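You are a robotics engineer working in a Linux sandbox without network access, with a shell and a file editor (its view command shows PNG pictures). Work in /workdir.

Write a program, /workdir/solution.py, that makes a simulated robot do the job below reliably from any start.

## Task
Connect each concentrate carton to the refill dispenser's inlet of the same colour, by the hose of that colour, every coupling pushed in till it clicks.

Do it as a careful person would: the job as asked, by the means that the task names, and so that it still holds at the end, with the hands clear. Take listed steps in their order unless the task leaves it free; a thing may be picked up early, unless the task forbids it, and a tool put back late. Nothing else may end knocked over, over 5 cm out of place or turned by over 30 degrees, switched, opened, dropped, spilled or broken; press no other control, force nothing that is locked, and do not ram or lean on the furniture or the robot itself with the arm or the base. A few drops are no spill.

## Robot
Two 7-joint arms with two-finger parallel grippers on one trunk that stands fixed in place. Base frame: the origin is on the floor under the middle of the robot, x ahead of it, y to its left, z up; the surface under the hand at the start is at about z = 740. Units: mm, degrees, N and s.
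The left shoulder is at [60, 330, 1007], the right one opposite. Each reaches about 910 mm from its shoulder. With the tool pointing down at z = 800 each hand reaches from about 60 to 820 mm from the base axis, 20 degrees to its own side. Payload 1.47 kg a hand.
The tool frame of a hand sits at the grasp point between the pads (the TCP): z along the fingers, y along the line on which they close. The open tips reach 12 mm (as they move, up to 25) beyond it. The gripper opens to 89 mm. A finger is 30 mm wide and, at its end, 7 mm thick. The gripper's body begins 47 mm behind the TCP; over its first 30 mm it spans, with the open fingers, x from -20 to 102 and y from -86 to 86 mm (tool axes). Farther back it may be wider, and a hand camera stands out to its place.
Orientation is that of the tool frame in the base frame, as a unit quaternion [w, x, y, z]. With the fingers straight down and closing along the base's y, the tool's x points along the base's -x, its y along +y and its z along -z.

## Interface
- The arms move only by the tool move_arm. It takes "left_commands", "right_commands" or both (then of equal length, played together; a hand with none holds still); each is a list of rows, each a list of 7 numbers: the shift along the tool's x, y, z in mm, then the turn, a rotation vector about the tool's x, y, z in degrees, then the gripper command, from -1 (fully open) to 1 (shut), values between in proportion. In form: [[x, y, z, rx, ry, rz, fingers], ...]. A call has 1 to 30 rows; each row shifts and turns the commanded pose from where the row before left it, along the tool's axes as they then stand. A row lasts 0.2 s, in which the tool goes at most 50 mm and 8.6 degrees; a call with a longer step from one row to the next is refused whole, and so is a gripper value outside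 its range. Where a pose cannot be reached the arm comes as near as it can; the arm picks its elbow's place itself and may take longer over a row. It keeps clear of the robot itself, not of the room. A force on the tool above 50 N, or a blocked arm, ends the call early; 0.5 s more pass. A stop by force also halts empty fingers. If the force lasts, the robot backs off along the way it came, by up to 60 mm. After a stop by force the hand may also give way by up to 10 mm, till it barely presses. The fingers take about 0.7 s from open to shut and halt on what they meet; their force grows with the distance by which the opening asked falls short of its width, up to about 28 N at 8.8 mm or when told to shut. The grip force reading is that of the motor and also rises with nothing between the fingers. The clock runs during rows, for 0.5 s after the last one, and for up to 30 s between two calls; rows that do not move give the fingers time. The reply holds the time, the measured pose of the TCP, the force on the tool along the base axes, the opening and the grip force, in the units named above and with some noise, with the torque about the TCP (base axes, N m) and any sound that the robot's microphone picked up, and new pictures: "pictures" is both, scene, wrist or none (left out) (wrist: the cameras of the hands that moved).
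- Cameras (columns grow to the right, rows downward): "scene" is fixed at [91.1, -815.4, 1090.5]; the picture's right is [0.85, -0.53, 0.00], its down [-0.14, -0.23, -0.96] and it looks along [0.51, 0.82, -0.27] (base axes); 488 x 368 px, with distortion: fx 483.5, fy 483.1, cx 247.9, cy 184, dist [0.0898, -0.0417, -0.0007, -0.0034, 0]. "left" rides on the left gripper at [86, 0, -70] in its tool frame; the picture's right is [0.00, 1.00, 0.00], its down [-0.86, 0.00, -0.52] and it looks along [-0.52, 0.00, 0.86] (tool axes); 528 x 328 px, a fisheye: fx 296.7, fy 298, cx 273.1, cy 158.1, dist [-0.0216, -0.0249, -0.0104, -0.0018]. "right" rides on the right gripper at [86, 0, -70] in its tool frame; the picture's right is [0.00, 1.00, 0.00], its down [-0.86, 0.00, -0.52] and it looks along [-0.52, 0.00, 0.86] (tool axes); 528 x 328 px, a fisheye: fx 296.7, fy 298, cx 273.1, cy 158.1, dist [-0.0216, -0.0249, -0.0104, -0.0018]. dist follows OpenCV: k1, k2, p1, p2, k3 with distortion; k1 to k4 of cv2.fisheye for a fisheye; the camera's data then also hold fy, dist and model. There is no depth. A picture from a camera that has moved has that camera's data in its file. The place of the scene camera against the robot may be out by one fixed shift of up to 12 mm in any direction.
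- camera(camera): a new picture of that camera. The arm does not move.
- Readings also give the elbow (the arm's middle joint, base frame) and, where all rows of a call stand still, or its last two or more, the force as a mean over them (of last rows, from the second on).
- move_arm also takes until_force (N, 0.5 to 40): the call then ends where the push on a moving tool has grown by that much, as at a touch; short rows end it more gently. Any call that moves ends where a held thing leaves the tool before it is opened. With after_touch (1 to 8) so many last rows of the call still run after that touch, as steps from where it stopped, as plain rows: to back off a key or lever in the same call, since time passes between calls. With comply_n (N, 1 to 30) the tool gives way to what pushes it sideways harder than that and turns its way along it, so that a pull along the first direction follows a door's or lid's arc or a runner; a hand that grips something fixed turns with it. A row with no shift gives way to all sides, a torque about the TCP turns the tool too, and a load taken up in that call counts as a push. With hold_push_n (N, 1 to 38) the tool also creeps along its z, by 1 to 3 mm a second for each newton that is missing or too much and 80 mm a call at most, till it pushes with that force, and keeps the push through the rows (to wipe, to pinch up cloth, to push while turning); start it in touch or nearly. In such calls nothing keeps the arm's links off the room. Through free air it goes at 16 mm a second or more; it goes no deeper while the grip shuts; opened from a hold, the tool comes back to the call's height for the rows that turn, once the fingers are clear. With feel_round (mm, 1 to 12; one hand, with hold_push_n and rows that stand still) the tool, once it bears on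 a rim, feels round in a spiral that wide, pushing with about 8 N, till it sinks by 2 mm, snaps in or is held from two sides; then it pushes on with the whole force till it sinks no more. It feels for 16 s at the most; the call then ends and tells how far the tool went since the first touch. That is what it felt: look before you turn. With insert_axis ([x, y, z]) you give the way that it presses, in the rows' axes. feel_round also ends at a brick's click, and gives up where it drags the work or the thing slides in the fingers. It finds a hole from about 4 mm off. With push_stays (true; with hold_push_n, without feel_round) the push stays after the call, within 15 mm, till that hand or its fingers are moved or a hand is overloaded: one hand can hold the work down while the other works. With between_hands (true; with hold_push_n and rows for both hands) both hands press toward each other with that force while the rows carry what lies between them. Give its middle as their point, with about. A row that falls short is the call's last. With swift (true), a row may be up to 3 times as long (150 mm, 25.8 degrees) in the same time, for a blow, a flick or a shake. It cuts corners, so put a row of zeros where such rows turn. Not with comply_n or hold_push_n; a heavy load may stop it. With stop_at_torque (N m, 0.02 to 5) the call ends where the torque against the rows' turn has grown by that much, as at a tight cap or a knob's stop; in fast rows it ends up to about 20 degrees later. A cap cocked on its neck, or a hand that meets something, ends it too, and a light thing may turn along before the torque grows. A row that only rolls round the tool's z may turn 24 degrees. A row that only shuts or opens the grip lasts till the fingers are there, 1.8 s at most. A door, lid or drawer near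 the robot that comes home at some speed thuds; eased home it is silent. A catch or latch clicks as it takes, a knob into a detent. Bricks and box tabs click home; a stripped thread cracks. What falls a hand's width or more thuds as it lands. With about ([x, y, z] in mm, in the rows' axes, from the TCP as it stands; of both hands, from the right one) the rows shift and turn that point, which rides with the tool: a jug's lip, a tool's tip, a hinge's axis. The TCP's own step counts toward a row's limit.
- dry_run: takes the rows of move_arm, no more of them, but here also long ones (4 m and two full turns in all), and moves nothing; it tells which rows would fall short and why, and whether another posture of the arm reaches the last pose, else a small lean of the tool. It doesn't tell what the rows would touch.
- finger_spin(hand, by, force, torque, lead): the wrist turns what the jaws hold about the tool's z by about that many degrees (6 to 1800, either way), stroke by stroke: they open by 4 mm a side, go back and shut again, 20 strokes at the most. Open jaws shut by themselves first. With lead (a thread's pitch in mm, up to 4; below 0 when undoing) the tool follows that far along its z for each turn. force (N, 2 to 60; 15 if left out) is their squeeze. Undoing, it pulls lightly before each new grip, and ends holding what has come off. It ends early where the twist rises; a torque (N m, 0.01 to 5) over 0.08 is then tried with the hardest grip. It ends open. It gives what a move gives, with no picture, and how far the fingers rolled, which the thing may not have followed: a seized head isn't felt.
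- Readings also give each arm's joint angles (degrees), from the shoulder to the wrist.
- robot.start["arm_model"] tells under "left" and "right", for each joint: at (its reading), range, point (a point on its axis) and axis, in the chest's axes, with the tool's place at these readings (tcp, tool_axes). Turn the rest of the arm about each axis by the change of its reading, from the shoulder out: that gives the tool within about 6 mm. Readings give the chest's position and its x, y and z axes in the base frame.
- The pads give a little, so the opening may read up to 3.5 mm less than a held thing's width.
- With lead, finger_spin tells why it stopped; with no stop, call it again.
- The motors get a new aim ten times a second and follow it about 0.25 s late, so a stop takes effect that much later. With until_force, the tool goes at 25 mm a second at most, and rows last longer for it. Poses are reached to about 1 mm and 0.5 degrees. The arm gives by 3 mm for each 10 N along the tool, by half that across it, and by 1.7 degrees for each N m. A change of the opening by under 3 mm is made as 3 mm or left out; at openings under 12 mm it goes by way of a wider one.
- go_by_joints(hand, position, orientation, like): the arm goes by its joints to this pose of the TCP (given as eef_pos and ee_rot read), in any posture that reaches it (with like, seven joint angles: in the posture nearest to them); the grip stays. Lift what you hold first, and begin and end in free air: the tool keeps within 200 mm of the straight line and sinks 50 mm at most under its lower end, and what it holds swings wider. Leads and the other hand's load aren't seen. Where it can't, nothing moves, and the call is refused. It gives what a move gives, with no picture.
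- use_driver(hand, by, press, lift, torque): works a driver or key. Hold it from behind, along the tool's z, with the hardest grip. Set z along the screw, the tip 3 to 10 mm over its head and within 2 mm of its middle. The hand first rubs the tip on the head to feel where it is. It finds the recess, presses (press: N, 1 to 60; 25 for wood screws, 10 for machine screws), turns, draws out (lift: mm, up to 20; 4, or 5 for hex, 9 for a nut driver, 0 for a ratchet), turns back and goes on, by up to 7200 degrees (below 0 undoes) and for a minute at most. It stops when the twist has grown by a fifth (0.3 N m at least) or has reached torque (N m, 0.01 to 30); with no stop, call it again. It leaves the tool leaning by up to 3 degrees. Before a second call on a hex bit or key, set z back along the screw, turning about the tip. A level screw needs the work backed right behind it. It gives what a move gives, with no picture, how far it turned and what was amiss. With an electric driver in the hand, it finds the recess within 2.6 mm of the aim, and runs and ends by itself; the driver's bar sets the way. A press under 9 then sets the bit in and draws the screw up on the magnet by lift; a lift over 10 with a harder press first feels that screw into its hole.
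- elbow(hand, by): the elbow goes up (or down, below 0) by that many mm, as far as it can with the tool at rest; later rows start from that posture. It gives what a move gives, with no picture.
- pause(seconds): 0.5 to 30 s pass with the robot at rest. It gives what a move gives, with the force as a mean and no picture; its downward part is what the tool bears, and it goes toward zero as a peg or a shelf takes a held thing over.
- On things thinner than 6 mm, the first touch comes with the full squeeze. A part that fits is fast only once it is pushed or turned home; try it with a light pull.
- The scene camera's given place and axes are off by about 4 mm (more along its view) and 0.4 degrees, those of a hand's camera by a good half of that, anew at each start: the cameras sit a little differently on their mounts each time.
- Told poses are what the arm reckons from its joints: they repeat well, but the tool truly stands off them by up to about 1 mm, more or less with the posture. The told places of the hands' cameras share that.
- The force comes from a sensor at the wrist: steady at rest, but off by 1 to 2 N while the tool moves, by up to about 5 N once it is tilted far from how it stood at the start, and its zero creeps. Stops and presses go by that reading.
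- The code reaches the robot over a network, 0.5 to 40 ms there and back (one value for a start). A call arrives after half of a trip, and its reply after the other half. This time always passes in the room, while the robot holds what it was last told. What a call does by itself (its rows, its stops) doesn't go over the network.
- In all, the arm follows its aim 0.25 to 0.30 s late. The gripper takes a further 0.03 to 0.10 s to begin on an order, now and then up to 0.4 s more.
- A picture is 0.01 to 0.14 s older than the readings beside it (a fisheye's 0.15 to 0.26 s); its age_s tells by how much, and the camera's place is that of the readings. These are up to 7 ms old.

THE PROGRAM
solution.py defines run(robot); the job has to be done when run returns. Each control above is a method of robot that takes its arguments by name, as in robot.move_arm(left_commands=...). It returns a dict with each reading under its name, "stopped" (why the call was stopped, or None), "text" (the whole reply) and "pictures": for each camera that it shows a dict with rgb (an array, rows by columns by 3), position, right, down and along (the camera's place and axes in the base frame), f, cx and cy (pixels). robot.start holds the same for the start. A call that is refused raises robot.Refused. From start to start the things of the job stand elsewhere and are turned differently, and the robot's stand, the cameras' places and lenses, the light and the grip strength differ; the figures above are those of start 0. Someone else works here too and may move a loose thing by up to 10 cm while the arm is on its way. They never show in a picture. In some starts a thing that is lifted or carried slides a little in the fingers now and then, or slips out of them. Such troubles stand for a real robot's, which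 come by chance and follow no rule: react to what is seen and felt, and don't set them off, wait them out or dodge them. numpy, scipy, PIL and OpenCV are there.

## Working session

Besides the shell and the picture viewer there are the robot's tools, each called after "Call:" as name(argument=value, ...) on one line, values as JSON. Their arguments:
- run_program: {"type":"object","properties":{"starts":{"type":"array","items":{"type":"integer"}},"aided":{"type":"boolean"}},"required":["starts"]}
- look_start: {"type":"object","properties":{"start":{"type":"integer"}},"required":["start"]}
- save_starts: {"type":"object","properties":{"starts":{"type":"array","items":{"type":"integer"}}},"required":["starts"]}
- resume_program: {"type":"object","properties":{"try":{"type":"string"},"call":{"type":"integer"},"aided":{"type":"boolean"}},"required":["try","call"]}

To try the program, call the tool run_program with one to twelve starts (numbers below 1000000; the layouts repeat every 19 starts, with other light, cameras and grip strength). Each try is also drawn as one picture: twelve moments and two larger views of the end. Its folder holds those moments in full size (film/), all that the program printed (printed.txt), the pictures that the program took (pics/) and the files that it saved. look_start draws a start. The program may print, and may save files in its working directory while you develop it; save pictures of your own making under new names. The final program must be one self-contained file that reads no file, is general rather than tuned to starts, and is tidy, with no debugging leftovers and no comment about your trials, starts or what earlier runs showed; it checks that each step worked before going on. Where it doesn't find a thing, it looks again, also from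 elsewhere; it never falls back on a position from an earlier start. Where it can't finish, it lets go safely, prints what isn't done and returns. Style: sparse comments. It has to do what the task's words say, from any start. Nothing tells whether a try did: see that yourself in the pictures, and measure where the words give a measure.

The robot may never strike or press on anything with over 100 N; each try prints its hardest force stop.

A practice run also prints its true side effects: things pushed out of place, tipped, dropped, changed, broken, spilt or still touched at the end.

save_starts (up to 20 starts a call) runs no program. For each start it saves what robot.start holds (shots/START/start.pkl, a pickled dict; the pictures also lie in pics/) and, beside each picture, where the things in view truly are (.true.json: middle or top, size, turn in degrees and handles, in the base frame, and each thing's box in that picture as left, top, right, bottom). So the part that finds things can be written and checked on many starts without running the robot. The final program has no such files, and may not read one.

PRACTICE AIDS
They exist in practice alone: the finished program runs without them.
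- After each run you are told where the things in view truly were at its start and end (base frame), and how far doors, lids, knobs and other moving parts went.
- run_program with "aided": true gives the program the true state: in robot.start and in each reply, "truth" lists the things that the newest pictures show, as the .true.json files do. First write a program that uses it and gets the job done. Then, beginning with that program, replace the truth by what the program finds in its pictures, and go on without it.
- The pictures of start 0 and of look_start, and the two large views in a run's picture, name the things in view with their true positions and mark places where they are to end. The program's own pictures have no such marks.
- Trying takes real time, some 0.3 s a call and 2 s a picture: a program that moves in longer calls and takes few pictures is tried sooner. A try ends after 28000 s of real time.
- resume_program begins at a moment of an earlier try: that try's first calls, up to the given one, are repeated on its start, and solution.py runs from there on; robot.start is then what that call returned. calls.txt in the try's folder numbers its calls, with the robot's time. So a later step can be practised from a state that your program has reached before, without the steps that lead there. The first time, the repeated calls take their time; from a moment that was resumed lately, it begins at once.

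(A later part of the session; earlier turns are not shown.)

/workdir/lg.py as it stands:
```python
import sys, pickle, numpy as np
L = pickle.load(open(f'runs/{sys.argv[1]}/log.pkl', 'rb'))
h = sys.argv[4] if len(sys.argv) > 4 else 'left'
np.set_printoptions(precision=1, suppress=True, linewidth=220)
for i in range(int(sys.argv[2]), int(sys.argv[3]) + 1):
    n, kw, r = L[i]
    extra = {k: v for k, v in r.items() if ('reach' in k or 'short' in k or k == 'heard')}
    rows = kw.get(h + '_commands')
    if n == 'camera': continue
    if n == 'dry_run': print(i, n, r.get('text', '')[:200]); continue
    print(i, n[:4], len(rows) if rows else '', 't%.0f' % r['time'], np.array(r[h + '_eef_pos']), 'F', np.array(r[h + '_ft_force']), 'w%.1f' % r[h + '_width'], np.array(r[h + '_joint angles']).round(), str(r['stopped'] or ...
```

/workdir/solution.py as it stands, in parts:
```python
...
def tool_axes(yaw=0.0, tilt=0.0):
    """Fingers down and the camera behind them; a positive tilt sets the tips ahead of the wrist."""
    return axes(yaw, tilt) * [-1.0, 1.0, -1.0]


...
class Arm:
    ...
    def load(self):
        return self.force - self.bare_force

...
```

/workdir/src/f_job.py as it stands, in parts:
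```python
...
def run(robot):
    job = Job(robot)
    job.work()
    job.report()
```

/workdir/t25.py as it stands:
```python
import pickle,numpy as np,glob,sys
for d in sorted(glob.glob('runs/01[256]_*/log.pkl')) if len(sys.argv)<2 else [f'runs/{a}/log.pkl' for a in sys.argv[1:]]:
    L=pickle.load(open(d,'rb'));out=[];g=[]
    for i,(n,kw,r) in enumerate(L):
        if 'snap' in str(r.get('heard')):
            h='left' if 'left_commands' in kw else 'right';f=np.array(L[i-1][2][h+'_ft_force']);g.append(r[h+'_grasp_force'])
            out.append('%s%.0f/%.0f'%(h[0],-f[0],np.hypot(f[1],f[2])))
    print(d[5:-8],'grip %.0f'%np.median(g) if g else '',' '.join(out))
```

```bash
cd /workdir; python3 t25.py 018_start6 018_start27 018_start9 018_start11; for s in 6 27 9 11; do echo == $s $(cat runs/018_start$s/printed.txt | head -3); python3 br.py 018_start$s | grep -E "<[^c]|\{|tug|\?" | cut -c1-340; done
```

```text
018_start6 grip 28 l19/2 r25/0 r30/2 l32/1 l27/3 r31/2 r28/3 r37/2 r29/3 r35/2
018_start27 grip 28 r38/1 l37/3 l29/2 l22/3 l21/3 l38/2 r15/1 r14/6 r21/2 r16/2
018_start9 grip 28 r18/4 r18/3 r16/0 r16/1 r28/3 r22/1 l19/4 l37/2 l31/3 l28/3
018_start11 grip 28 r21/4 l24/4 r23/3 l39/3 l25/3 l25/4 r17/3 r19/2 r37/2 l27/4
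== 6
#6 260 261 left purple [448 102 750] 28 plug [533 241 780] {socket purple [545. 241. 780.] (([545.6, 238.8, 780.3]), (4.7), 1.0)} <touch@268 z819 F-1,0,0> {socket purple [547.8 238.8 780.3] (([548. , 238.4, 780.2]), (4.8), 1.0)} e0.8 10.0 0.0 0.0 snap 32 3.6 17.2 <touch@327 z812 F0,0,0> <hooked [-2 -0 1 ]> ?pu <seat moved purple [548 238 
#10 478 479 right green [415 -325 750] 25 plug [539 -104 780] {coupling [415.8 -325.7 750.1] ypr [24.7 3. -3.7] 0.68} snap 28 5.1 15.9
#14 679 <pinch cost 3> tug 680 left blue [479 52 751] [320 112 774] [-64 -10 0 ] <pinch 5> ?bl <seat moved blue [549 145 780] [516 151 782] -0>
== 27
#4 123 124 right purple [392 119 749 ] -57 plug [536 34 780] <reach@129 z903 F0,0,0> <reach@130 z903 F0,0,0> <reach@133 z903 F0,0,0> <reach@136 z901 F0,0,0> <reach@139 z900 F0,0,0> {coupling [391. 119.8 751.5] ypr [-57.3 -2.7 1.2] 0.55} e1.0 10.0 0.0 0.0 <reach@142 z901 F0,0,0> <reach@143 z899 F0,0,0> <FAILED pick> <reach@144 z907 F0,0,0>
#6 186 187 right yellow [401 -16 751] -9 plug [536 -86 780] snap 38 3.9 20.3 <touch@243 z806 F-1,-1,1> <hooked [-0 -0 0]>
#10 380 381 left blue [492 393 750] 25 plug [536 244 780] <regrip 18> snap 28 4.9 9.9
#13 577 578 left pink [476 61 773] 18 plug [536 154 780] {coupling [477.8 63. 772.8] ypr [17.6 9. -5. ] 1.00} e1.8 -35.0 0.0 0.0 F[0.1 -0.7 -1.3] {in hand [0.4 0. -0.1] -8.75 0.0} <touch@604 z809 F-1,0,0> <probe back -1 [-0 -0 -0]> <no click: push 10 touch 1 depth 3 [-13 2 4]> <felt [8 -1 1] None> <no click: push 36 touch 8 depth 19 [-36 
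#15 717 718 right yellow [479 -205 750] -32 plug [533 -257 780] {socket yellow [545. -257. 780.] (([544.5, -256.6, 779.5]), (-3.5), 1.0)} <touch@725 z818 F-3,0,0> {socket yellow [547.7 -256.6 779.5] (([547.3, -256.5, 779.4]), (-3.9), 1.0)} snap 14 3.9 14.5
#16 781 782 right pink [464 -135 749] -47 plug [539 76 780] <no click: push 13 touch -0 depth -0 [-15 -4 5]> <felt [-0 -6 -11] None> <no click: push 11 touch -0 depth 0 [-14 -3 3]> <felt [6 -0 4 ] None> <no click: push 39 touch 6 depth 20 [-36 1 -1]> <regrip 18> snap 13 4.7 5.8
== 9
#4 196 197 right blue [593 151 749] 30 plug [635 -146 780] <reach@202 z904 F0,0,0> <reach@203 z904 F0,0,-1> <reach@206 z904 F0,0,-1> <reach@209 z902 F0,0,0> <reach@212 z901 F0,0,-1> <reach@215 z900 F0,0,-1> <reach@216 z896 F0,0,0> <FAILED pick>
#9 414 415 left blue [534 199 750] 77 park [553 98 749 ] <touch@430 z787 F0,0,0>
#11 490 491 left blue [558 74 753] 52 plug [635 145 780] {coupling [559.1 74.8 753.3] ypr [51.8 -11.7 -5.6] 0.99} <no click: push 11 touch 0 depth 2 [-15 1 6]> <felt [8 -1 3] None> <no click: push 40 touch 8 depth 19 [-39 -0 -1]> <touch@562 z814 F0,0,0> <hooked [-0 -0 0]>
#12 573 574 right purple [511 46 750] -58 plug [635 -65 780] <reach@581 z894 F0,0,-1> <reach@585 z843 F0,0,-1> e0.1 -5.0 0.0 0.0 <reach@588 z843 F0,0,-1> <reach@589 z817 F0,0,-1> <FAILED pick> <reach@590 z824 F0,0,-1> <hooked [-0 0 -0]> <reach@593 z825 F0,0,-1> <hooked [0 0 -0]> <reach@596 z825 F0,0,-1> <hooked [0 0 -0]> <reach@599 z826 F
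#13 619 620 left purple [511 46 749] -58 plug [637 -64 779] snap 31 3.3 14.8 <touch@673 z807 F0,0,1> <hooked [0 -0 0]>
== 11
#6 269 <pinch cost 1> tug 270 right pink [623 -51 750] [584 -45 771] [-60 -23 0 ] <pinch 5>
#12 488 489 left blue [553 195 752] 0 plug [638 -95 780] <no click: push 12 touch 0 depth 0 [-15 4 4]> <felt [7 1 4] None> <no click: push 41 touch 7 depth 19 [-41 -0 -0]> <regrip 19> snap 23 4.4 12.7
#14 645 646 right green [555 -311 749] -45 park [554 -198 749 ] <touch@662 z773 F0,0,0>
#15 672 673 right yellow [599 -243 747] -22 plug [626 -305 780] {socket yellow [638. -305. 780.] (([641.6, -307.4, 780. ]), (-3.1), 1.0)} {socket yellow [649.4 -307.4 780. ] (([648.5, -307.7, 780.3]), (-3.8), 1.0)} snap 19 3.5 14.2
#16 735 736 right green [593 -224 748] -23 plug [638 -215 780] snap 37 3.7 15.9 <touch@788 z815 F-2,0,0> <hooked [-3 -0 1 ]>
```

```bash
cd /workdir; cat > t26.py <<'EOF'
import pickle,numpy as np,sys
from scipy.spatial.transform import Rotation as R
import solution as S
np.set_printoptions(precision=1,suppress=True,linewidth=200)
L=pickle.load(open(f'runs/{sys.argv[1]}/log.pkl','rb'))
sn=[i for i,(n,kw,r) in enumerate(L) if 'snap' in str(r.get('heard'))]
for k in map(int,sys.argv[2].split(',')):
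    i=sn[k];h='left' if 'left_commands' in L[i][1] else 'right'
    j=i
    while abs(L[j][2][h+'_ft_force'][0])>2.5: j-=1
    f0=np.array(L[j-1][2][h+'_ft_force']) if L[j-1][0]!='camera' else 0;t0=np.array(L[j][2][h+'_wrist_torque']);p0=np.array(L[i+3][2][h+'_eef_pos'])
    print('--',k,h,p0)
    for m in list(range(j,i,max(1,(i-j)//7)))+[i-1,i,i+3]:
        r=L[m][2];T=R.from_quat(np.roll(r[h+'_ee_rot'],-1)).as_matrix()@S.tool_axes(0,12).T;f=np.array(r[h+'_ft_force'])-f0
        t=np.array(r[h+'_wrist_torque'])-t0-np.cross([.03,0,-.0206],f)
        print(m,np.array(r[h+'_eef_pos'])-p0,'F',f,'Tnose',(t*100).round(),'rot',R.from_matrix(T).as_rotvec(True))
EOF
python3 t26.py 018_start6 0,3,7,9
```

```text
-- 0 left [525.8  56.4 800.9]
71 [-12.1  -1.6  -0.6] F [-0.2  0.1  0.2] Tnose [-0.  0. -0.] rot [-0.1  0.1 -0.4]
72 [-10.8  -1.4  -0.5] F [-2.5  0.4  1. ] Tnose [-1.  2. -1.] rot [-0.1  0.2 -0.2]
73 [-9.3 -1.4 -0.5] F [-5.4  1.2  2.5] Tnose [2. 1. 0.] rot [ 0.   0.3 -0.2]
74 [-7.6 -1.3 -0.4] F [-4.9 -0.4  0.3] Tnose [ 1. -0. -1.] rot [-0.1  0.4 -0.4]
75 [-6.6 -1.3 -0.4] F [-7.3  1.   1.6] Tnose [ 1. -1.  1.] rot [ 0.   0.5 -0.2]
76 [-5.2 -1.3 -0.6] F [-7.8  0.3  1.7] Tnose [-2.  0. -2.] rot [ 0.   0.5 -0.3]
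77 [-5.  -1.4 -0.4] F [-9.8  1.2  1.6] Tnose [-1. -1. -1.] rot [ 0.1  0.7 -0.3]
78 [-4.4 -1.3 -0.2] F [-12.5   1.6   2.8] Tnose [-1. -0.  0.] rot [ 0.1  0.9 -0.3]
79 [-3.9 -1.3 -0.1] F [-14.6   1.9   3.6] Tnose [-1. -1.  1.] rot [ 0.1  1.  -0.3]
80 [-3.7 -1.1  0. ] F [-15.5   0.7   2.4] Tnose [-2.  1. -0.] rot [ 0.2  1.2 -0.6]
81 [-3.  -1.1  0.1] F [-18.5   1.8   2.1] Tnose [-3.  3. -0.] rot [ 0.3  1.4 -0.5]
81 [-3.  -1.1  0.1] F [-18.5   1.8   2.1] Tnose [-3.  3. -0.] rot [ 0.3  1.4 -0.5]
82 [ 0.2 -0.9  0.2] F [-13.7  -0.3  -0.6] Tnose [-1.  3. -0.] rot [ 0.2  1.3 -0.7]
85 [0. 0. 0.] F [-5.  -0.6 -3.8] Tnose [-4.  4. -3.] rot [ 0.   0.9 -0.5]
-- 3 left [525.4 248.4 800.4]
299 [-14.3 -13.1   0.2] F [-1.3 -0.2 -1.7] Tnose [ 0. -8.  1.] rot [0.3 0.2 5.1]
302 [ -9.6 -12.5   0.2] F [-5.8 -0.4  1.5] Tnose [ 1. -7.  1.] rot [0.3 0.2 5. ]
305 [ -8.1 -12.5   0.5] F [-12.5  -0.4   2.1] Tnose [ 3. -8.  4.] rot [0.5 0.9 5. ]
308 [ -4.8 -10.    0.8] F [-17.1   0.5   2.1] Tnose [  4. -13.   2.] rot [0.5 1.2 5. ]
311 [-3.6 -8.3  1. ] F [-24.    0.8   2.3] Tnose [  5. -25.  -3.] rot [0.8 1.7 4.8]
314 [-2.7 -5.4  0.9] F [-27.7   1.2   1.4] Tnose [  6. -35. -24.] rot [0.8 2.  4.5]
317 [-1.4 -1.7  0.6] F [-30.    1.5   1. ] Tnose [  3. -29. -39.] rot [0.8 2.4 4.2]
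319 [-0.8  0.1  0.7] F [-32.1   1.6   0.3] Tnose [  5. -27. -54.] rot [0.8 2.7 4. ]
320 [-0.2  0.2  0.4] F [-32.5  -0.3   0.3] Tnose [  6. -24. -38.] rot [0.8 2.7 4. ]
323 [0. 0. 0.] F [-11.3  -0.1  -6.8] Tnose [  7. -10. -42.] rot [0.6 1.7 4.1]
-- 7 right [ 526.1 -355.4  800.4]
589 [-12.8   0.5  -1.5] F [-2.  -0.4 -3.1] Tnose [  1. -13.   1.] rot [ 0.2  0.1 -0.1]
591 [-10.4   0.8  -1.9] F [-6.3 -0.8 -1.6] Tnose [ 11. -20.   6.] rot [0.2 0.2 0. ]
593 [-9.2  0.8 -1.4] F [-13.5  -1.1   1.5] Tnose [ 12. -17.   4.] rot [-0.2  0.6  0.1]
595 [-7.   0.8 -1.3] F [-15.1  -1.4   0.3] Tnose [ 11. -14.   4.] rot [-0.4  1.   0.1]
597 [-6.7  0.7 -1. ] F [-24.4  -1.3   3.9] Tnose [12. -9.  6.] rot [-0.3  1.4  0.2]
599 [-5.7  0.8 -0.8] F [-27.5  -0.2   1.3] Tnose [  8. -10.   5.] rot [-0.3  1.9  0.3]
601 [-5.1  0.6 -0.5] F [-29.9  -0.7   2.1] Tnose [ 7. -8.  4.] rot [-0.3  2.1  0.3]
603 [-4.5  0.3 -0.3] F [-32.5   0.1   1.3] Tnose [ 8. -6.  5.] rot [-0.2  2.4  0.4]
605 [-3.5  0.5 -0.3] F [-34.8  -0.8   0.6] Tnose [10. -6.  6.] rot [-0.3  2.7  0.4]
606 [-3.3  0.5 -0.3] F [-36.6  -1.2   1.3] Tnose [10. -5.  6.] rot [-0.3  2.7  0.4]
607 [0.4 0.5 0.2] F [-30.2   0.7  -1.1] Tnose [11. -3. -5.] rot [-0.1  2.5  0.3]
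610 [0. 0. 0.] F [-10.4   1.7  -4.8] Tnose [ 6. 11.  4.] rot [-0.1  1.4  0.2]
-- 9 right [ 523.7 -145.4  801.6]
739 [-11.9  -0.6  -1.6] F [ 0.   0.3 -0.6] Tnose [-1. -2. -1.] rot [ 0.2  0.1 -0.1]
741 [-10.1   0.3  -1.2] F [-6.7 -0.3  2.5] Tnose [ 4. -8.  1.] rot [0.1 0.2 0. ]
743 [-7.   0.3 -1. ] F [-7.4  0.   3. ] Tnose [-1. -0. -2.] rot [0.1 0.2 0. ]
745 [-6.1  0.3 -0.9] F [-12.8  -0.1   4.6] Tnose [ 1. -3. -1.] rot [-0.   0.6  0.2]
747 [-5.4  0.  -0.5] F [-16.6   0.4   3.1] Tnose [ 0.  2. -0.] rot [-0.1  1.1  0.3]
749 [-4.5  0.2 -0.2] F [-21.8  -0.8   3.7] Tnose [ 8. -4.  2.] rot [-0.1  1.4  0.3]
751 [-3.7 -0.1  0. ] F [-26.6   0.2   2.6] Tnose [ 5. -5.  1.] rot [-0.3  2.   0.4]
753 [-3.6 -0.1  0.1] F [-28.2  -0.1   1.9] Tnose [ 8. -7.  2.] rot [-0.3  2.2  0.4]
755 [-3.4 -0.1  0.3] F [-31.4   0.6   1.6] Tnose [ 4. -9.  0.] rot [-0.4  2.5  0.5]
757 [-3.2 -0.1  0.4] F [-35.   -0.3   1.4] Tnose [  6. -10.   2.] rot [-0.4  2.8  0.5]
757 [-3.2 -0.1  0.4] F [-35.   -0.3   1.4] Tnose [  6. -10.   2.] rot [-0.4  2.8  0.5]
758 [0.2 0.1 0.4] F [-28.5   0.7  -3.4] Tnose [ 11. -20.  -6.] rot [-0.4  2.5  0.5]
761 [0. 0. 0.] F [-12.2   1.9  -6.1] Tnose [ 5. -1.  1.] rot [-0.1  1.7  0.3]
```

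```bash
cd /workdir; python3 lg.py 018_start27 122 130 right | cut -c1-330 | sed 's/F \[[^]]*\] w[0-9.]*//'; python3 lg.py 018_start9 196 203 right | cut -c1-330| sed 's/F \[[^]]*\] w[0-9.]*//'; python3 lg.py 018_start9 578 590 right | cut -c1-330| sed 's/F \[[^]]*\] w[0-9.]*//';  python3 lg.py 016_start10 224 229 right | cut -c1-330| sed 's/F \[[^]]*\] w[0-9.]*//'; python3 -c "
import pickle
L=pickle.load(open('runs/018_start9/log.pkl','rb'));m=L[0][2]['arm_model']['right']
print([j['range'] for j in (m['joints'] if 'joints' in m else m)])"
```

```text
122 move 9 t327 [ 379.7 -418.5 1030.3]  [  68.  -64.  -50.  129.  -45.  100. -150.]  
123 dry_run every row is in reach
124 move 11 t341 [458.7  32.6 931.2]  [ 163.  -23. -111.  112.  -38.   57. -110.]  
125 move 7 t343 [497.4  78.6 884.9]  [ 175.  -43. -115.   99.  -55.   64. -102.]  
126 move 7 t345 [448.6  34.2 857. ]  [ 163.  -37. -109.  116.  -56.   56.  -97.]  
127 move 7 t347 [497.2 -11.1 885.7]  [ 154.  -36. -106.  114.  -53.   57. -107.]  
128 move 9 t350 [419.3  88.9 903.1]  [175. -61. -92.  97. -70.  93. -48.]  {'right hand out of reach, approached as far as the arm can': 'row 7 (row 7: joint 1 at its end (1 is at the shoulder); short by 7.0 mm and 2.0 degrees)'}
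129 move 8 t350 [419.2  89.  903.8]  [175. -61. -92.  97. -70.  93. -48.]  {'right hand out of reach, approached as far as the arm can': 'row 1 (row 1: joint 1 at its end (1 is at the shoulder); short by 12.0 mm and 5.0 degrees)'}
130 move 4 t352 [419.2  88.8 903.3]  [175. -61. -92.  97. -70.  93. -48.]  
196 dry_run every row is in reach
197 move 8 t428 [ 557.8 -146.1  930.3]  [ 128.  -46.  -90.  114.  -58.   67. -121.]  
198 move 7 t430 [596.3 -99.9 887.3]  [ 144.  -50. -102.  105.  -64.   65. -117.]  
199 move 7 t432 [ 547.9 -146.   856.7]  [ 130.  -47.  -98.  120.  -66.   59. -115.]  
200 move 7 t434 [ 595.9 -191.6  884.8]  [ 128.  -49.  -98.  112.  -63.   62. -125.]  
201 move 9 t438 [584.   96.6 904.2]  [ 176.  -73.  -90.   77.  -82.   86. -133.]  {'right hand out of reach, approached as far as the arm can': 'row 8 (row 8: joint 1 at its end (1 is at the shoulder); short by 7.0 mm and 1.0 degrees)'}
202 move 7 t438 [585.2  96.5 904.4]  [ 176.  -73.  -90.   76.  -82.   86. -133.]  {'right hand out of reach, approached as far as the arm can': 'row 1 (row 1: joint 1 at its end (1 is at the shoulder); short by 28.0 mm and 2.0 degrees)'}
203 move 4 t440 [585.1  96.5 904.4]  [ 176.  -73.  -90.   76.  -82.   86. -133.]  
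578 move 9 t1147 [505.4  55.8 906.5]  [175. -68. -90.  85. -76. 100. -44.]  
579 move 6 t1149 [512.7  43.7 904.8]  [174. -67. -90.  85. -76. 100. -44.]  
580 move 7 t1150 [518.5  50.1 894.7]  [175. -68. -92.  84. -76.  99. -44.]  {'right hand out of reach, approached as far as the arm can': 'row 1 (row 1: joint 1 at its end (1 is at the shoulder); short by 23.0 mm and 0.0 degrees)'}
581 move 4 t1151 [518.5  49.9 894.6]  [175. -68. -92.  84. -76.  99. -44.]  
583 move 7 t1153 [463.9  36.8 851.2]  [168. -69. -92. 100. -77.  95. -35.]  
584 move 7 t1154 [486.6  65.3 843.3]  [175. -75. -91.  90. -82.  99. -38.]  {'right hand out of reach, approached as far as the arm can': 'row 2 (row 2: joint 1 at its end (1 is at the shoulder); short by 12.0 mm and 0.0 degrees)'}
585 move 4 t1156 [486.8  64.6 843.4]  [175. -75. -91.  90. -82.  99. -38.]  
587 move 4 t1157 [488.   64.4 843.5]  [175. -75. -91.  90. -82.  99. -38.]  {'right hand out of reach, approached as far as the arm can': 'row 1 (row 1: joint 1 at its end (1 is at the shoulder); short by 13.0 mm and 0.0 degrees)'}
588 move 11 t1159 [496.4  62.7 817.4]  [175. -82. -88.  89. -89. 102. -38.]  {'right hand out of reach, approached as far as the arm can': 'row 7 (row 7: joint 1 at its end (1 is at the shoulder); short by 5.0 mm and 0.0 degrees)'}
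589 move 13 t1160 [496.6  62.6 824. ]  [175. -81. -88.  89. -88. 101. -38.]  {'right hand out of reach, approached as far as the arm can': 'row 2 (row 2: joint 1 at its end (1 is at the shoulder); short by 3.0 mm and 0.0 degrees)'}
590 move 3 t1161 [496.5  62.7 823.7]  [175. -81. -88.  89. -88. 101. -38.]  
224 move 7 t479 [599.5 -20.7 886.1]  [ 167.  -41. -123.   95.  -49.   58. -120.]  
225 move 7 t481 [550.4 -65.2 856.2]  [ 156.  -34. -119.  113.  -50.   49. -117.]  
226 move 7 t484 [ 599.3 -109.3  885.9]  [ 151.  -35. -119.  107.  -46.   52. -127.]  
227 move 7 t486 [548.6  96.  905.7]  [ 176.  -69.  -92.   82.  -80.   88. -106.]  {'right hand out of reach, approached as far as the arm can': 'row 7 (row 7: joint 1 at its end (1 is at the shoulder); short by 19.0 mm and 0.0 degrees)'}
228 move 6 t487 [548.5  95.8 905.8]  [ 176.  -69.  -92.   82.  -80.   88. -106.]  {'right hand out of reach, approached as far as the arm can': 'row 1 (row 1: joint 1 at its end (1 is at the shoulder); short by 22.0 mm and 1.0 degrees)'}
229 move 4 t488 [548.5  95.8 905.8]  [ 176.  -69.  -92.   82.  -80.   88. -106.]  Traceback (most recent call last):
  File "<string>", line 4, in <module>
    print([j['range'] for j in (m['joints'] if 'joints' in m else m)])
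           ~^^^^^^^^^
TypeError: string indices must be integers, not 'str'
```

```bash
cd /workdir; cat > t27.py <<'EOF'
import pickle,numpy as np,glob,collections
from scipy.spatial.transform import Rotation as R
D=collections.defaultdict(list)
for d in glob.glob('runs/01[568]_*/log.pkl'):
    for n,kw,r in pickle.load(open(d,'rb')):
        for h,s in(('left',1),('right',-1)):
            if n=='move_arm' and h+'_commands' in kw:
                T=R.from_quat(np.roll(r[h+'_ee_rot'],-1)).as_matrix();run=np.array(r[h+'_eef_pos'])-250*T[:,2]-[60,330*s,1007];q=r[h+'_joint angles']
                D[h,q[2]<0,int(-s*np.degrees(np.arctan2(run[1],run[0]))//5*5)].append((q[0],any('out of reach' in k for k in r)))
for k in sorted(D):
    if k[2]>=25: a=np.array(D[k]);print(k,len(a),'J1',np.percentile(a[:,0],[0,50,100]).round(),'short',int(a[:,1].sum()))
EOF
python3 t27.py
```

```text
('left', False, 25) 110 J1 [-49.  -7.  28.] short 0
('left', False, 30) 71 J1 [-56.  14.  30.] short 0
('left', False, 35) 92 J1 [-47.   4.  38.] short 0
('left', False, 40) 11 J1 [17. 35. 42.] short 0
('left', False, 45) 1 J1 [41. 41. 41.] short 0
('left', True, 25) 722 J1 [ 25.  56. 169.] short 0
('left', True, 30) 734 J1 [ 30.  59. 169.] short 0
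('left', True, 35) 614 J1 [ 36.  61. 173.] short 0
('left', True, 40) 560 J1 [ 40.  57. 163.] short 0
('left', True, 45) 96 J1 [ 45.  66. 165.] short 0
('left', True, 50) 8 J1 [70. 81. 96.] short 0
('left', True, 55) 1 J1 [88. 88. 88.] short 0
('right', False, 25) 48 J1 [-96. -12.  13.] short 0
('right', False, 30) 34 J1 [-96.  16.  17.] short 0
('right', False, 35) 1 J1 [-104. -104. -104.] short 0
('right', False, 40) 10 J1 [-107. -104.  -99.] short 0
('right', False, 45) 1 J1 [-101. -101. -101.] short 0
('right', True, 25) 543 J1 [ 30.  74. 163.] short 12
('right', True, 30) 864 J1 [ 35.  72. 169.] short 0
('right', True, 35) 355 J1 [ 43.  74. 175.] short 0
('right', True, 40) 324 J1 [ 44.  79. 176.] short 13
('right', True, 45) 123 J1 [ 49.  82. 176.] short 14
('right', True, 50) 53 J1 [ 68. 168. 176.] short 9
('right', True, 55) 5 J1 [ 87.  93. 175.] short 0
('right', True, 60) 9 J1 [92. 93. 96.] short 0
('right', True, 65) 1 J1 [98. 98. 98.] short 0
```

```bash
cd /workdir; python3 br.py 018_start6 13 17 | cut -c1-400; python3 lg.py 018_start6 682 690 left | cut -c1-80; python3 br.py 018_start27 10 16 | cut -c1-700; python3 sv.py 018_start6 13,14,15,16
```

```text
#13 623 624 right green [499 -273 749] -22 plug [539 -263 780] snap 29 2.9 14.5
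#14 679 <pinch cost 3> tug 680 left blue [479 52 751] [320 112 774] [-64 -10 0 ] <pinch 5> ?bl <seat moved blue [549 145 780] [516 151 782] -0>
#15 697 shove 698 blue [528 150 780]
#16 712 713 right blue [275 40 750] -95 plug [539 -143 780] snap 35 1.4 12.2
#17 773 <cpu 112 calls 773>
682 move 11 t1311 [320.7 113.4 775.3] F [-1.   0.  -0.1] w17.5 [  73.   -1.  -34
683 move 3 t1313 [320.7 113.4 775.3] F [-0.9  0.  -0.1] w5.6 [  73.   -1.  -34. 
684 move 5 t1314 [304.  110.2 789.3] F [-0.7 -0.3 -0.3] w5.6 [  72.   -6.  -32. 
685 move 10 t1317 [256.9 103.5 789.6] F [ 0.5  0.1 -0.2] w5.6 [  73.  -12.  -26.
686 move 4 t1318 [255.8 102.9 781.1] F [0.5 0.1 0. ] w5.6 [  74.  -10.  -27.  16
687 move 3 t1320 [255.9 103.  781. ] F [-0.4  0.1  0. ] w25.5 [  74.  -10.  -27.
688 move 20 t1324 [256.2 102.7 881.1] F [ 0.3 -0.2 -0.7] w25.5 [  73.  -29.  -24
689 move 3 t1326 [256.4 102.9 881.6] F [-0.2  0.  -0.4] w88.5 [  72.  -29.  -24.
690 move 2 t1327 [235.9 102.7 950.6] F [-1.   0.3  0.5] w88.5 [  73.  -38.  -18.

#10 380 381 left blue [492 393 750] 25 plug [536 244 780] <regrip 18> snap 28 4.9 9.9
#11 471 472 left purple [386 115 749] -65 plug [536 34 779] e1.2 10.0 0.0 0.0 snap 22 5.2 16.1
#12 525 526 left blue [523 127 750 ] -5 plug [536 -44 780] snap 21 5.5 14.7
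#13 577 578 left pink [476 61 773] 18 plug [536 154 780] {coupling [477.8 63. 772.8] ypr [17.6 9. -5. ] 1.00} e1.8 -35.0 0.0 0.0 F[0.1 -0.7 -1.3] {in hand [0.4 0. -0.1] -8.75 0.0} <touch@604 z809 F-1,0,0> <probe back -1 [-0 -0 -0]> <no click: push 10 touch 1 depth 3 [-13 2 4]> <felt [8 -1 1] None> <no click: push 36 touch 8 depth 19 [-36 -0 0]> <regrip 18> snap 38 5.5 13.6
#14 690 692 right green [453 -226 749] 1 park [455 -134 749 ] e0.6 -5.0 0.0 0.0
#15 717 718 right yellow [479 -205 750] -32 plug [533 -257 780] {socket yellow [545. -257. 780.] (([544.5, -256.6, 779.5]), (-3.5), 1.0)} <touch@725 z818 F-3,0,0> {socket yellow [547.7 -256.6 779.5] (([547.3, -256.5, 779.4]), (-3.9), 1.0)} snap 14 3.9 14.5
#16 781 782 right pink [464 -135 749] -47 plug [539 76 780] <no click: push 13 touch -0 depth -0 [-15 -4 5]> <felt [-0 -6 -11] None> <no click: push 11 touch -0 depth 0 [-14 -3 3]> <felt [6 -0 4 ] None> <no click: push 39 touch 6 depth 20 [-36 1 -1]> <regrip 18> snap 13 4.7 5.8
18 (615, 1539, 3)
```

View /workdir/v/s.png

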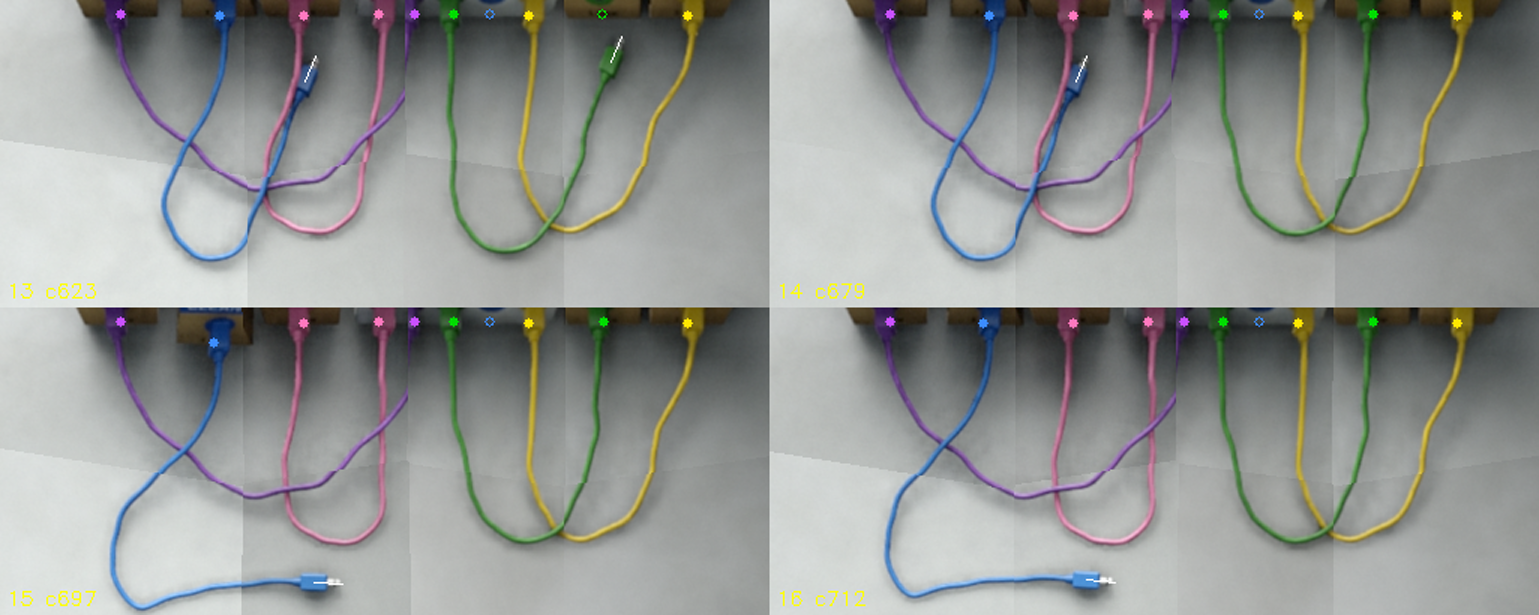

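```bash
cd /workdir; cat > t24.py <<'EOF'
import pickle,cv2,numpy as np,re,sys
tiles=[]
for run,calls in (('018_start11',(489,736)),('018_start9',(491,620)),('018_start27',(782,578,526,472))):
    L=pickle.load(open(f'runs/{run}/log.pkl','rb'))
    for c in calls:
        k=next(i for i in range(c,len(L)) if L[i][0]=='camera' and 15<L[i-1][2][L[i][1]['camera']+'_width']<20)
        p=L[k][2]['pictures'][L[k][1]['camera']];im=cv2.imdecode(p['rgb'],1)
        t=cv2.resize(im[160:328,210:335],None,fx=3,fy=3,interpolation=cv2.INTER_CUBIC);t=(255*(t/255)**.6).astype(np.uint8)
        cv2.putText(t,f'{run[-2:]} {k}',(5,20),0,.7,(255,255,0),2);tiles.append(t)
        print(run,k,[l.strip() for l in open(f'runs/{run}/notes.txt').read().split('\n-- %d '%c)[1].split('\n') if 'in hand' in l][0])
cv2.imwrite('v/t.png',np.vstack([np.hstack(tiles[:4]),np.hstack(tiles[4:])])[...,::-1])
EOF
python3 t24.py
```

```text
018_start11 510 in hand [-0.3 -0.   0.1] -0.75 -4.0
018_start11 756 in hand [ 0.7 -0.   0.4] 0.75 2.0
018_start9 510 in hand [-0.4  0.  -0. ] -1.25 0.0
018_start9 644 in hand [0.1 0.  0. ] 0.0 2.0
018_start27 805 in hand [-0.2 -0.  -0.7] 0.0 -7.0
018_start27 599 in hand [ 0.4  0.  -0.1] -8.75 0.0
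018_start27 546 in hand [-0.3  0.   0.4] -0.25 4.0
018_start27 492 in hand [-0.3 -0.  -0.2] -0.25 3.0
```

View /workdir/v/t.png

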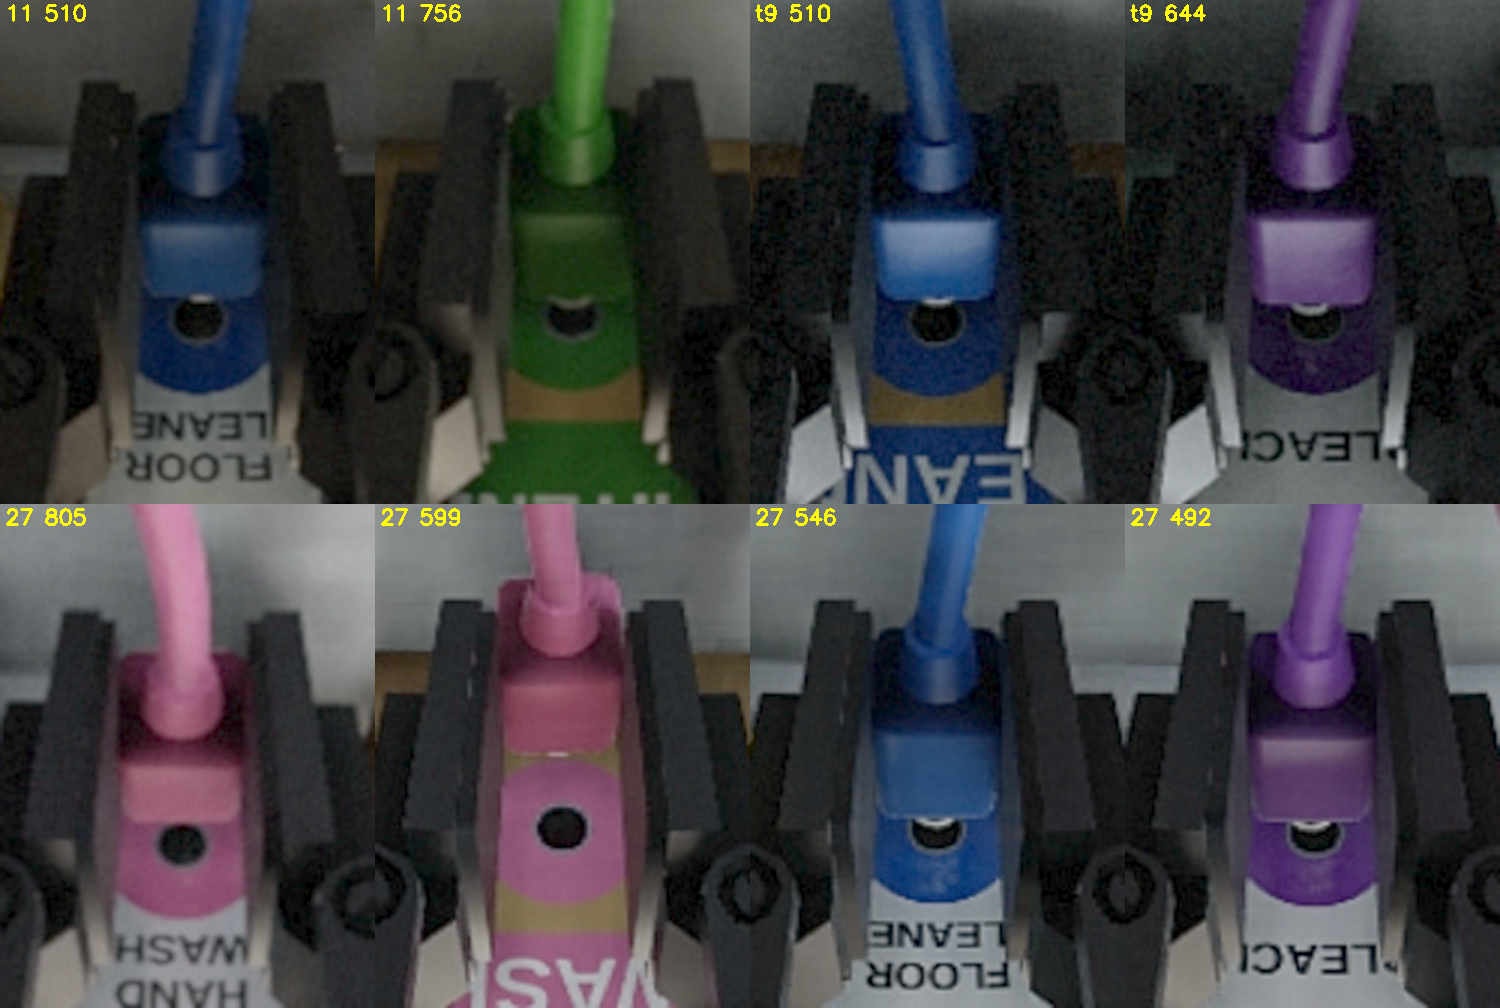

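```bash
cd /workdir && wc -l src/*.py && cat src/d_motion.py
```

```text
  211 src/a_core.py
  346 src/b_vision.py
  155 src/c_plan.py
  215 src/d_motion.py
  149 src/e_scene.py
  454 src/f_job.py
 1530 total


GRIP_TILT, APPROACH_OPENING, PINCH_OPENING, ROW_HEIGHT = 12.0, 26.0, 18.0, 100.0
GRIP_OFFSET = np.array([-12.0, 0.0, 20.6])  # the TCP in the frame of the coupling it holds
# Outermost points of a nearly shut hand in the tool frame: fingertips, knuckles, palm, camera, front box.
HAND_POINTS = np.array([[x, y * side, z] for side in (-1, 1) for x, y, z in (
    (-15, 20, 25.5), (15, 20, 25.5), (-15, 27, 16), (-8, 66, -40), (8, 66, -40), (-25, 52, -45), (25, 52, -45),
    (105, 18, -60), (-57, 20, -77))])
# The last joint's dead zone lies about straight ahead, so each posture serves one side of it.
ELBOW_OUT, ELBOW_IN = (50, -48, -46, 131, -33, 87, -163), (-59, -36, 34, 133, 19, 79, 145)


def grip_pose(coupling, table, along=0.0, lift=0.0):
    frame = axes(coupling.yaw, coupling.pitch if abs(coupling.pitch) > 7 else 0.0)
    tool = frame @ tool_axes(0, GRIP_TILT)
    position = coupling.centre + frame @ GRIP_OFFSET + along * heading(coupling.yaw)
    lowest = (position + HAND_POINTS @ tool.T)[:, 2].min()
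    return position + UP * max(0.0, table + 1.0 + lift - lowest), tool


def seated(socket):
    """A coupling that is home in this socket."""
    return Coupling(socket.colour, socket.centre - (BODY_HALF - 1) * socket.inward, socket.yaw, score=1.0, socket=socket)


class Rig:
    """The robot, its newest readings and its two arms."""

    def __init__(self, robot):
        self.robot = robot
        self.state, self.clicked = robot.start, False
        self.arms = [Arm(self, "right", -1.0), Arm(self, "left", 1.0)]

    def call(self, control, **arguments):
        self.state = getattr(self.robot, control)(**arguments)
        self.clicked |= any(sound in str(self.state.get("heard")) for sound in ("snap", "click"))
        return self.state

    def play(self, rows_by_arm, still=0, **options):
        """Runs rows of one or both arms together; false if they were stopped or fell short."""
        count = max(map(len, rows_by_arm.values())) + still
        for first in range(0, count, 30):
            commands = {}
            for arm, rows in rows_by_arm.items():
                commands.update(arm.commands((list(rows) + [np.zeros(6)] * count)[first:min(first + 30, count)]))
            reply = self.call("move_arm", **commands, **options)
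            if reply["stopped"] or any("out of reach" in key for key in reply):
                note("   stop", len(LOG), *[(a.name, a.position, a.force) for a in rows_by_arm], (reply["stopped"] or "out of reach")[:70])  # dev
                return False
        return True

    def look_from(self, poses):
        """A view from the camera of each of these arms, at its pose."""
        if self.play({arm: arm.rows([pose]) for arm, pose in poses.items()}, still=5, pictures="wrist"):
            if all(arm.name in self.state["pictures"] for arm in poses):
                return [arm.view() for arm in poses]
        self.play({arm: [] for arm in poses}, still=4)
        return [arm.look() for arm in poses]

    def withdraw(self):
        self.play({arm: arm.rows([(arm.rest, tool_axes())]) for arm in self.arms})


class Arm:
    def __init__(self, rig, name, side):
        self.rig, self.name, self.side = rig, name, side
        self.shoulder = np.array([60.0, 330.0 * side, 1007.0])
        self.rest = np.array([380.0, 420.0 * side, 1030.0])
        self.opening, self.bare_force = FULL_OPENING, np.zeros(3)
        self.mount, self.richness = np.zeros(6), np.ones(len(COLOURS))

    def reading(self, key):
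        return np.array(self.rig.state[f"{self.name}_{key}"], float)

    @property
    def position(self):
        return self.reading("eef_pos")

    @property
    def tool(self):
        return Rotation.from_quat(np.roll(self.reading("ee_rot"), -1)).as_matrix()

    @property
    def width(self):
        return float(self.reading("width"))

    @property
    def force(self):
        return self.reading("mean force" if f"{self.name}_mean force" in self.rig.state else "ft_force")

    @property
    def load(self):
        return self.force - self.bare_force

    def strain(self, posture, pose):
        """Below 1 where this posture suits a pose, by the arm's stretch and the last joint's range."""
        position, tool = pose
        run = position - 250.0 * tool[:, 2] - self.shoulder
        turn = wrap(np.degrees(np.arctan2(-tool[0, 1], tool[1, 1]) - np.arctan2(run[1], run[0]))) * self.side
        turn = turn if posture is ELBOW_IN else -turn
        return max(np.linalg.norm(run) / 712.0, 0.0 if turn > 150 else 0.8 + turn / 190.0)

    def rows(self, way, step=45.0, turn=8.0):
        """Rows that lead from the present pose through poses of (position, tool axes or None)."""
        position, tool, rows = self.position, self.tool, []
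        for goal, goal_tool in way:
            twist = np.zeros(3) if goal_tool is None else Rotation.from_matrix(tool.T @ goal_tool).as_rotvec(True)
            count = max(1, int(np.ceil(max(np.linalg.norm(goal - position) / step, np.linalg.norm(twist) / turn))))
            for _ in range(count):
                rows.append([*(tool.T @ (goal - position) / count), *(twist / count)])
                tool = tool @ Rotation.from_rotvec(twist / count, degrees=True).as_matrix()
            position = goal
        return rows

    def commands(self, rows):
        fingers = 1.0 - 2.0 * self.opening / FULL_OPENING
        return {f"{self.name}_commands": [[*map(float, row), fingers] for row in rows]}

    def play(self, rows, still=0, **options):
        return self.rig.play({self: rows}, still, **options)

    def move(self, *way, step=45.0, still=0, **options):
        return self.play(self.rows(way, step), still, **options)

    def shift(self, by, step=45.0, still=0, **options):
        return self.move((self.position + by, None), step=step, still=still, **options)

    def feel_to(self, *way, limit=6.0):
        """Goes slowly and stops at a touch."""
        return self.move(*way, step=5.0, until_force=limit)

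    def hover(self, *way):
        """Goes through free air, and takes the force at the end as that of the bare hand."""
        self.move(*way, still=3)
        self.bare_force = self.force

    def land(self, *way, limit=5.0):
        """Comes down along the tool to the first pose and goes on through the others, very slowly at the last."""
        position, tool = way[0]
        if (position - self.position) @ tool[:, 2] > 30 and not self.feel_to((position - 26.0 * tool[:, 2], tool), limit=limit):
            return False
        return self.move(*way, step=2.5, until_force=limit)

    def draw(self, way, most_pull):
        """Goes slowly with something in tow; false once that pulls back."""
        width = self.width
        for pose in way:
            for _ in range(4):
                if np.linalg.norm(self.position - pose[0]) < 2 or self.feel_to(pose, limit=most_pull + 0.5):
                    break
                self.play([], still=3)
                if np.linalg.norm(self.load) > most_pull or self.width < width - 3:
                    return False
            else:
                return False
        return True

    def let_go(self):
        """Opens and rises clear, giving way to any hose that hangs on a finger."""
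        if self.opening < APPROACH_OPENING:
            self.grip(APPROACH_OPENING)
        clear = self.position - np.clip(self.rest[2] - 150.0 - self.position[2], 30.0, 110.0) * self.tool[:, 2]
        for attempt in range(7):
            if self.feel_to((clear, None), limit=2.5 + 0.3 * attempt):
                break
            self.play([], still=3)
            give = unit(self.load * [1, 1, 0]) * min(6.0 * np.linalg.norm(self.load), 20.0)
            note("   hooked", self.load)  # dev
            self.opening = min(self.opening + 4.0 * attempt, FULL_OPENING)
            self.feel_to((self.position + give, None))
            clear = clear + give
        self.grip(FULL_OPENING)

    def settle(self, position, tool, tolerance=0.5):
        for _ in range(3):
            if np.linalg.norm(self.position - position) > tolerance:
                self.move((position, tool), step=10.0, still=2)

    def grip(self, opening):
        self.opening = opening
        self.play([], still=3)

    def reaches(self, way):
        rows = self.rows(way, 200.0, 40.0)[:30]
        try:
            return not any("fall short" in key for key in self.rig.robot.dry_run(**self.commands(rows)))
        except self.rig.robot.Refused:
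            return False

    def withdraw(self, posture=ELBOW_OUT):
        """Goes up to the resting place and takes a posture there."""
        position = self.position
        if position[2] < self.rest[2] - 100:
            self.move((np.array([position[0] - 20, position[1], self.rest[2] - 80]), None))
        self.opening = FULL_OPENING
        if np.linalg.norm(self.position - self.rest) > 5:
            self.move((self.rest, None))
        if np.abs(self.reading("joint angles") - posture).max() > 25:
            upright = np.roll(Rotation.from_matrix(tool_axes()).as_quat(), 1)
            try:
                self.rig.call("go_by_joints", hand=self.name, position=self.rest.tolist(), orientation=upright.tolist(),
                              like=list(posture))
            except self.rig.robot.Refused:
                note("   posture refused", self.name, self.reading("joint angles").round())  # dev
                self.move((self.rest, tool_axes()))

    def look_from(self, position, tool):
        return self.rig.look_from({self: (position, tool)})[0]

    def look(self):
        return self.view(self.rig.robot.camera(camera=self.name))

    def view(self, reply=None):
        picture = (reply or self.rig.state)["pictures"][self.name]
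        return View(picture, self.position, self.tool, self.width, self.mount, self.richness)
```

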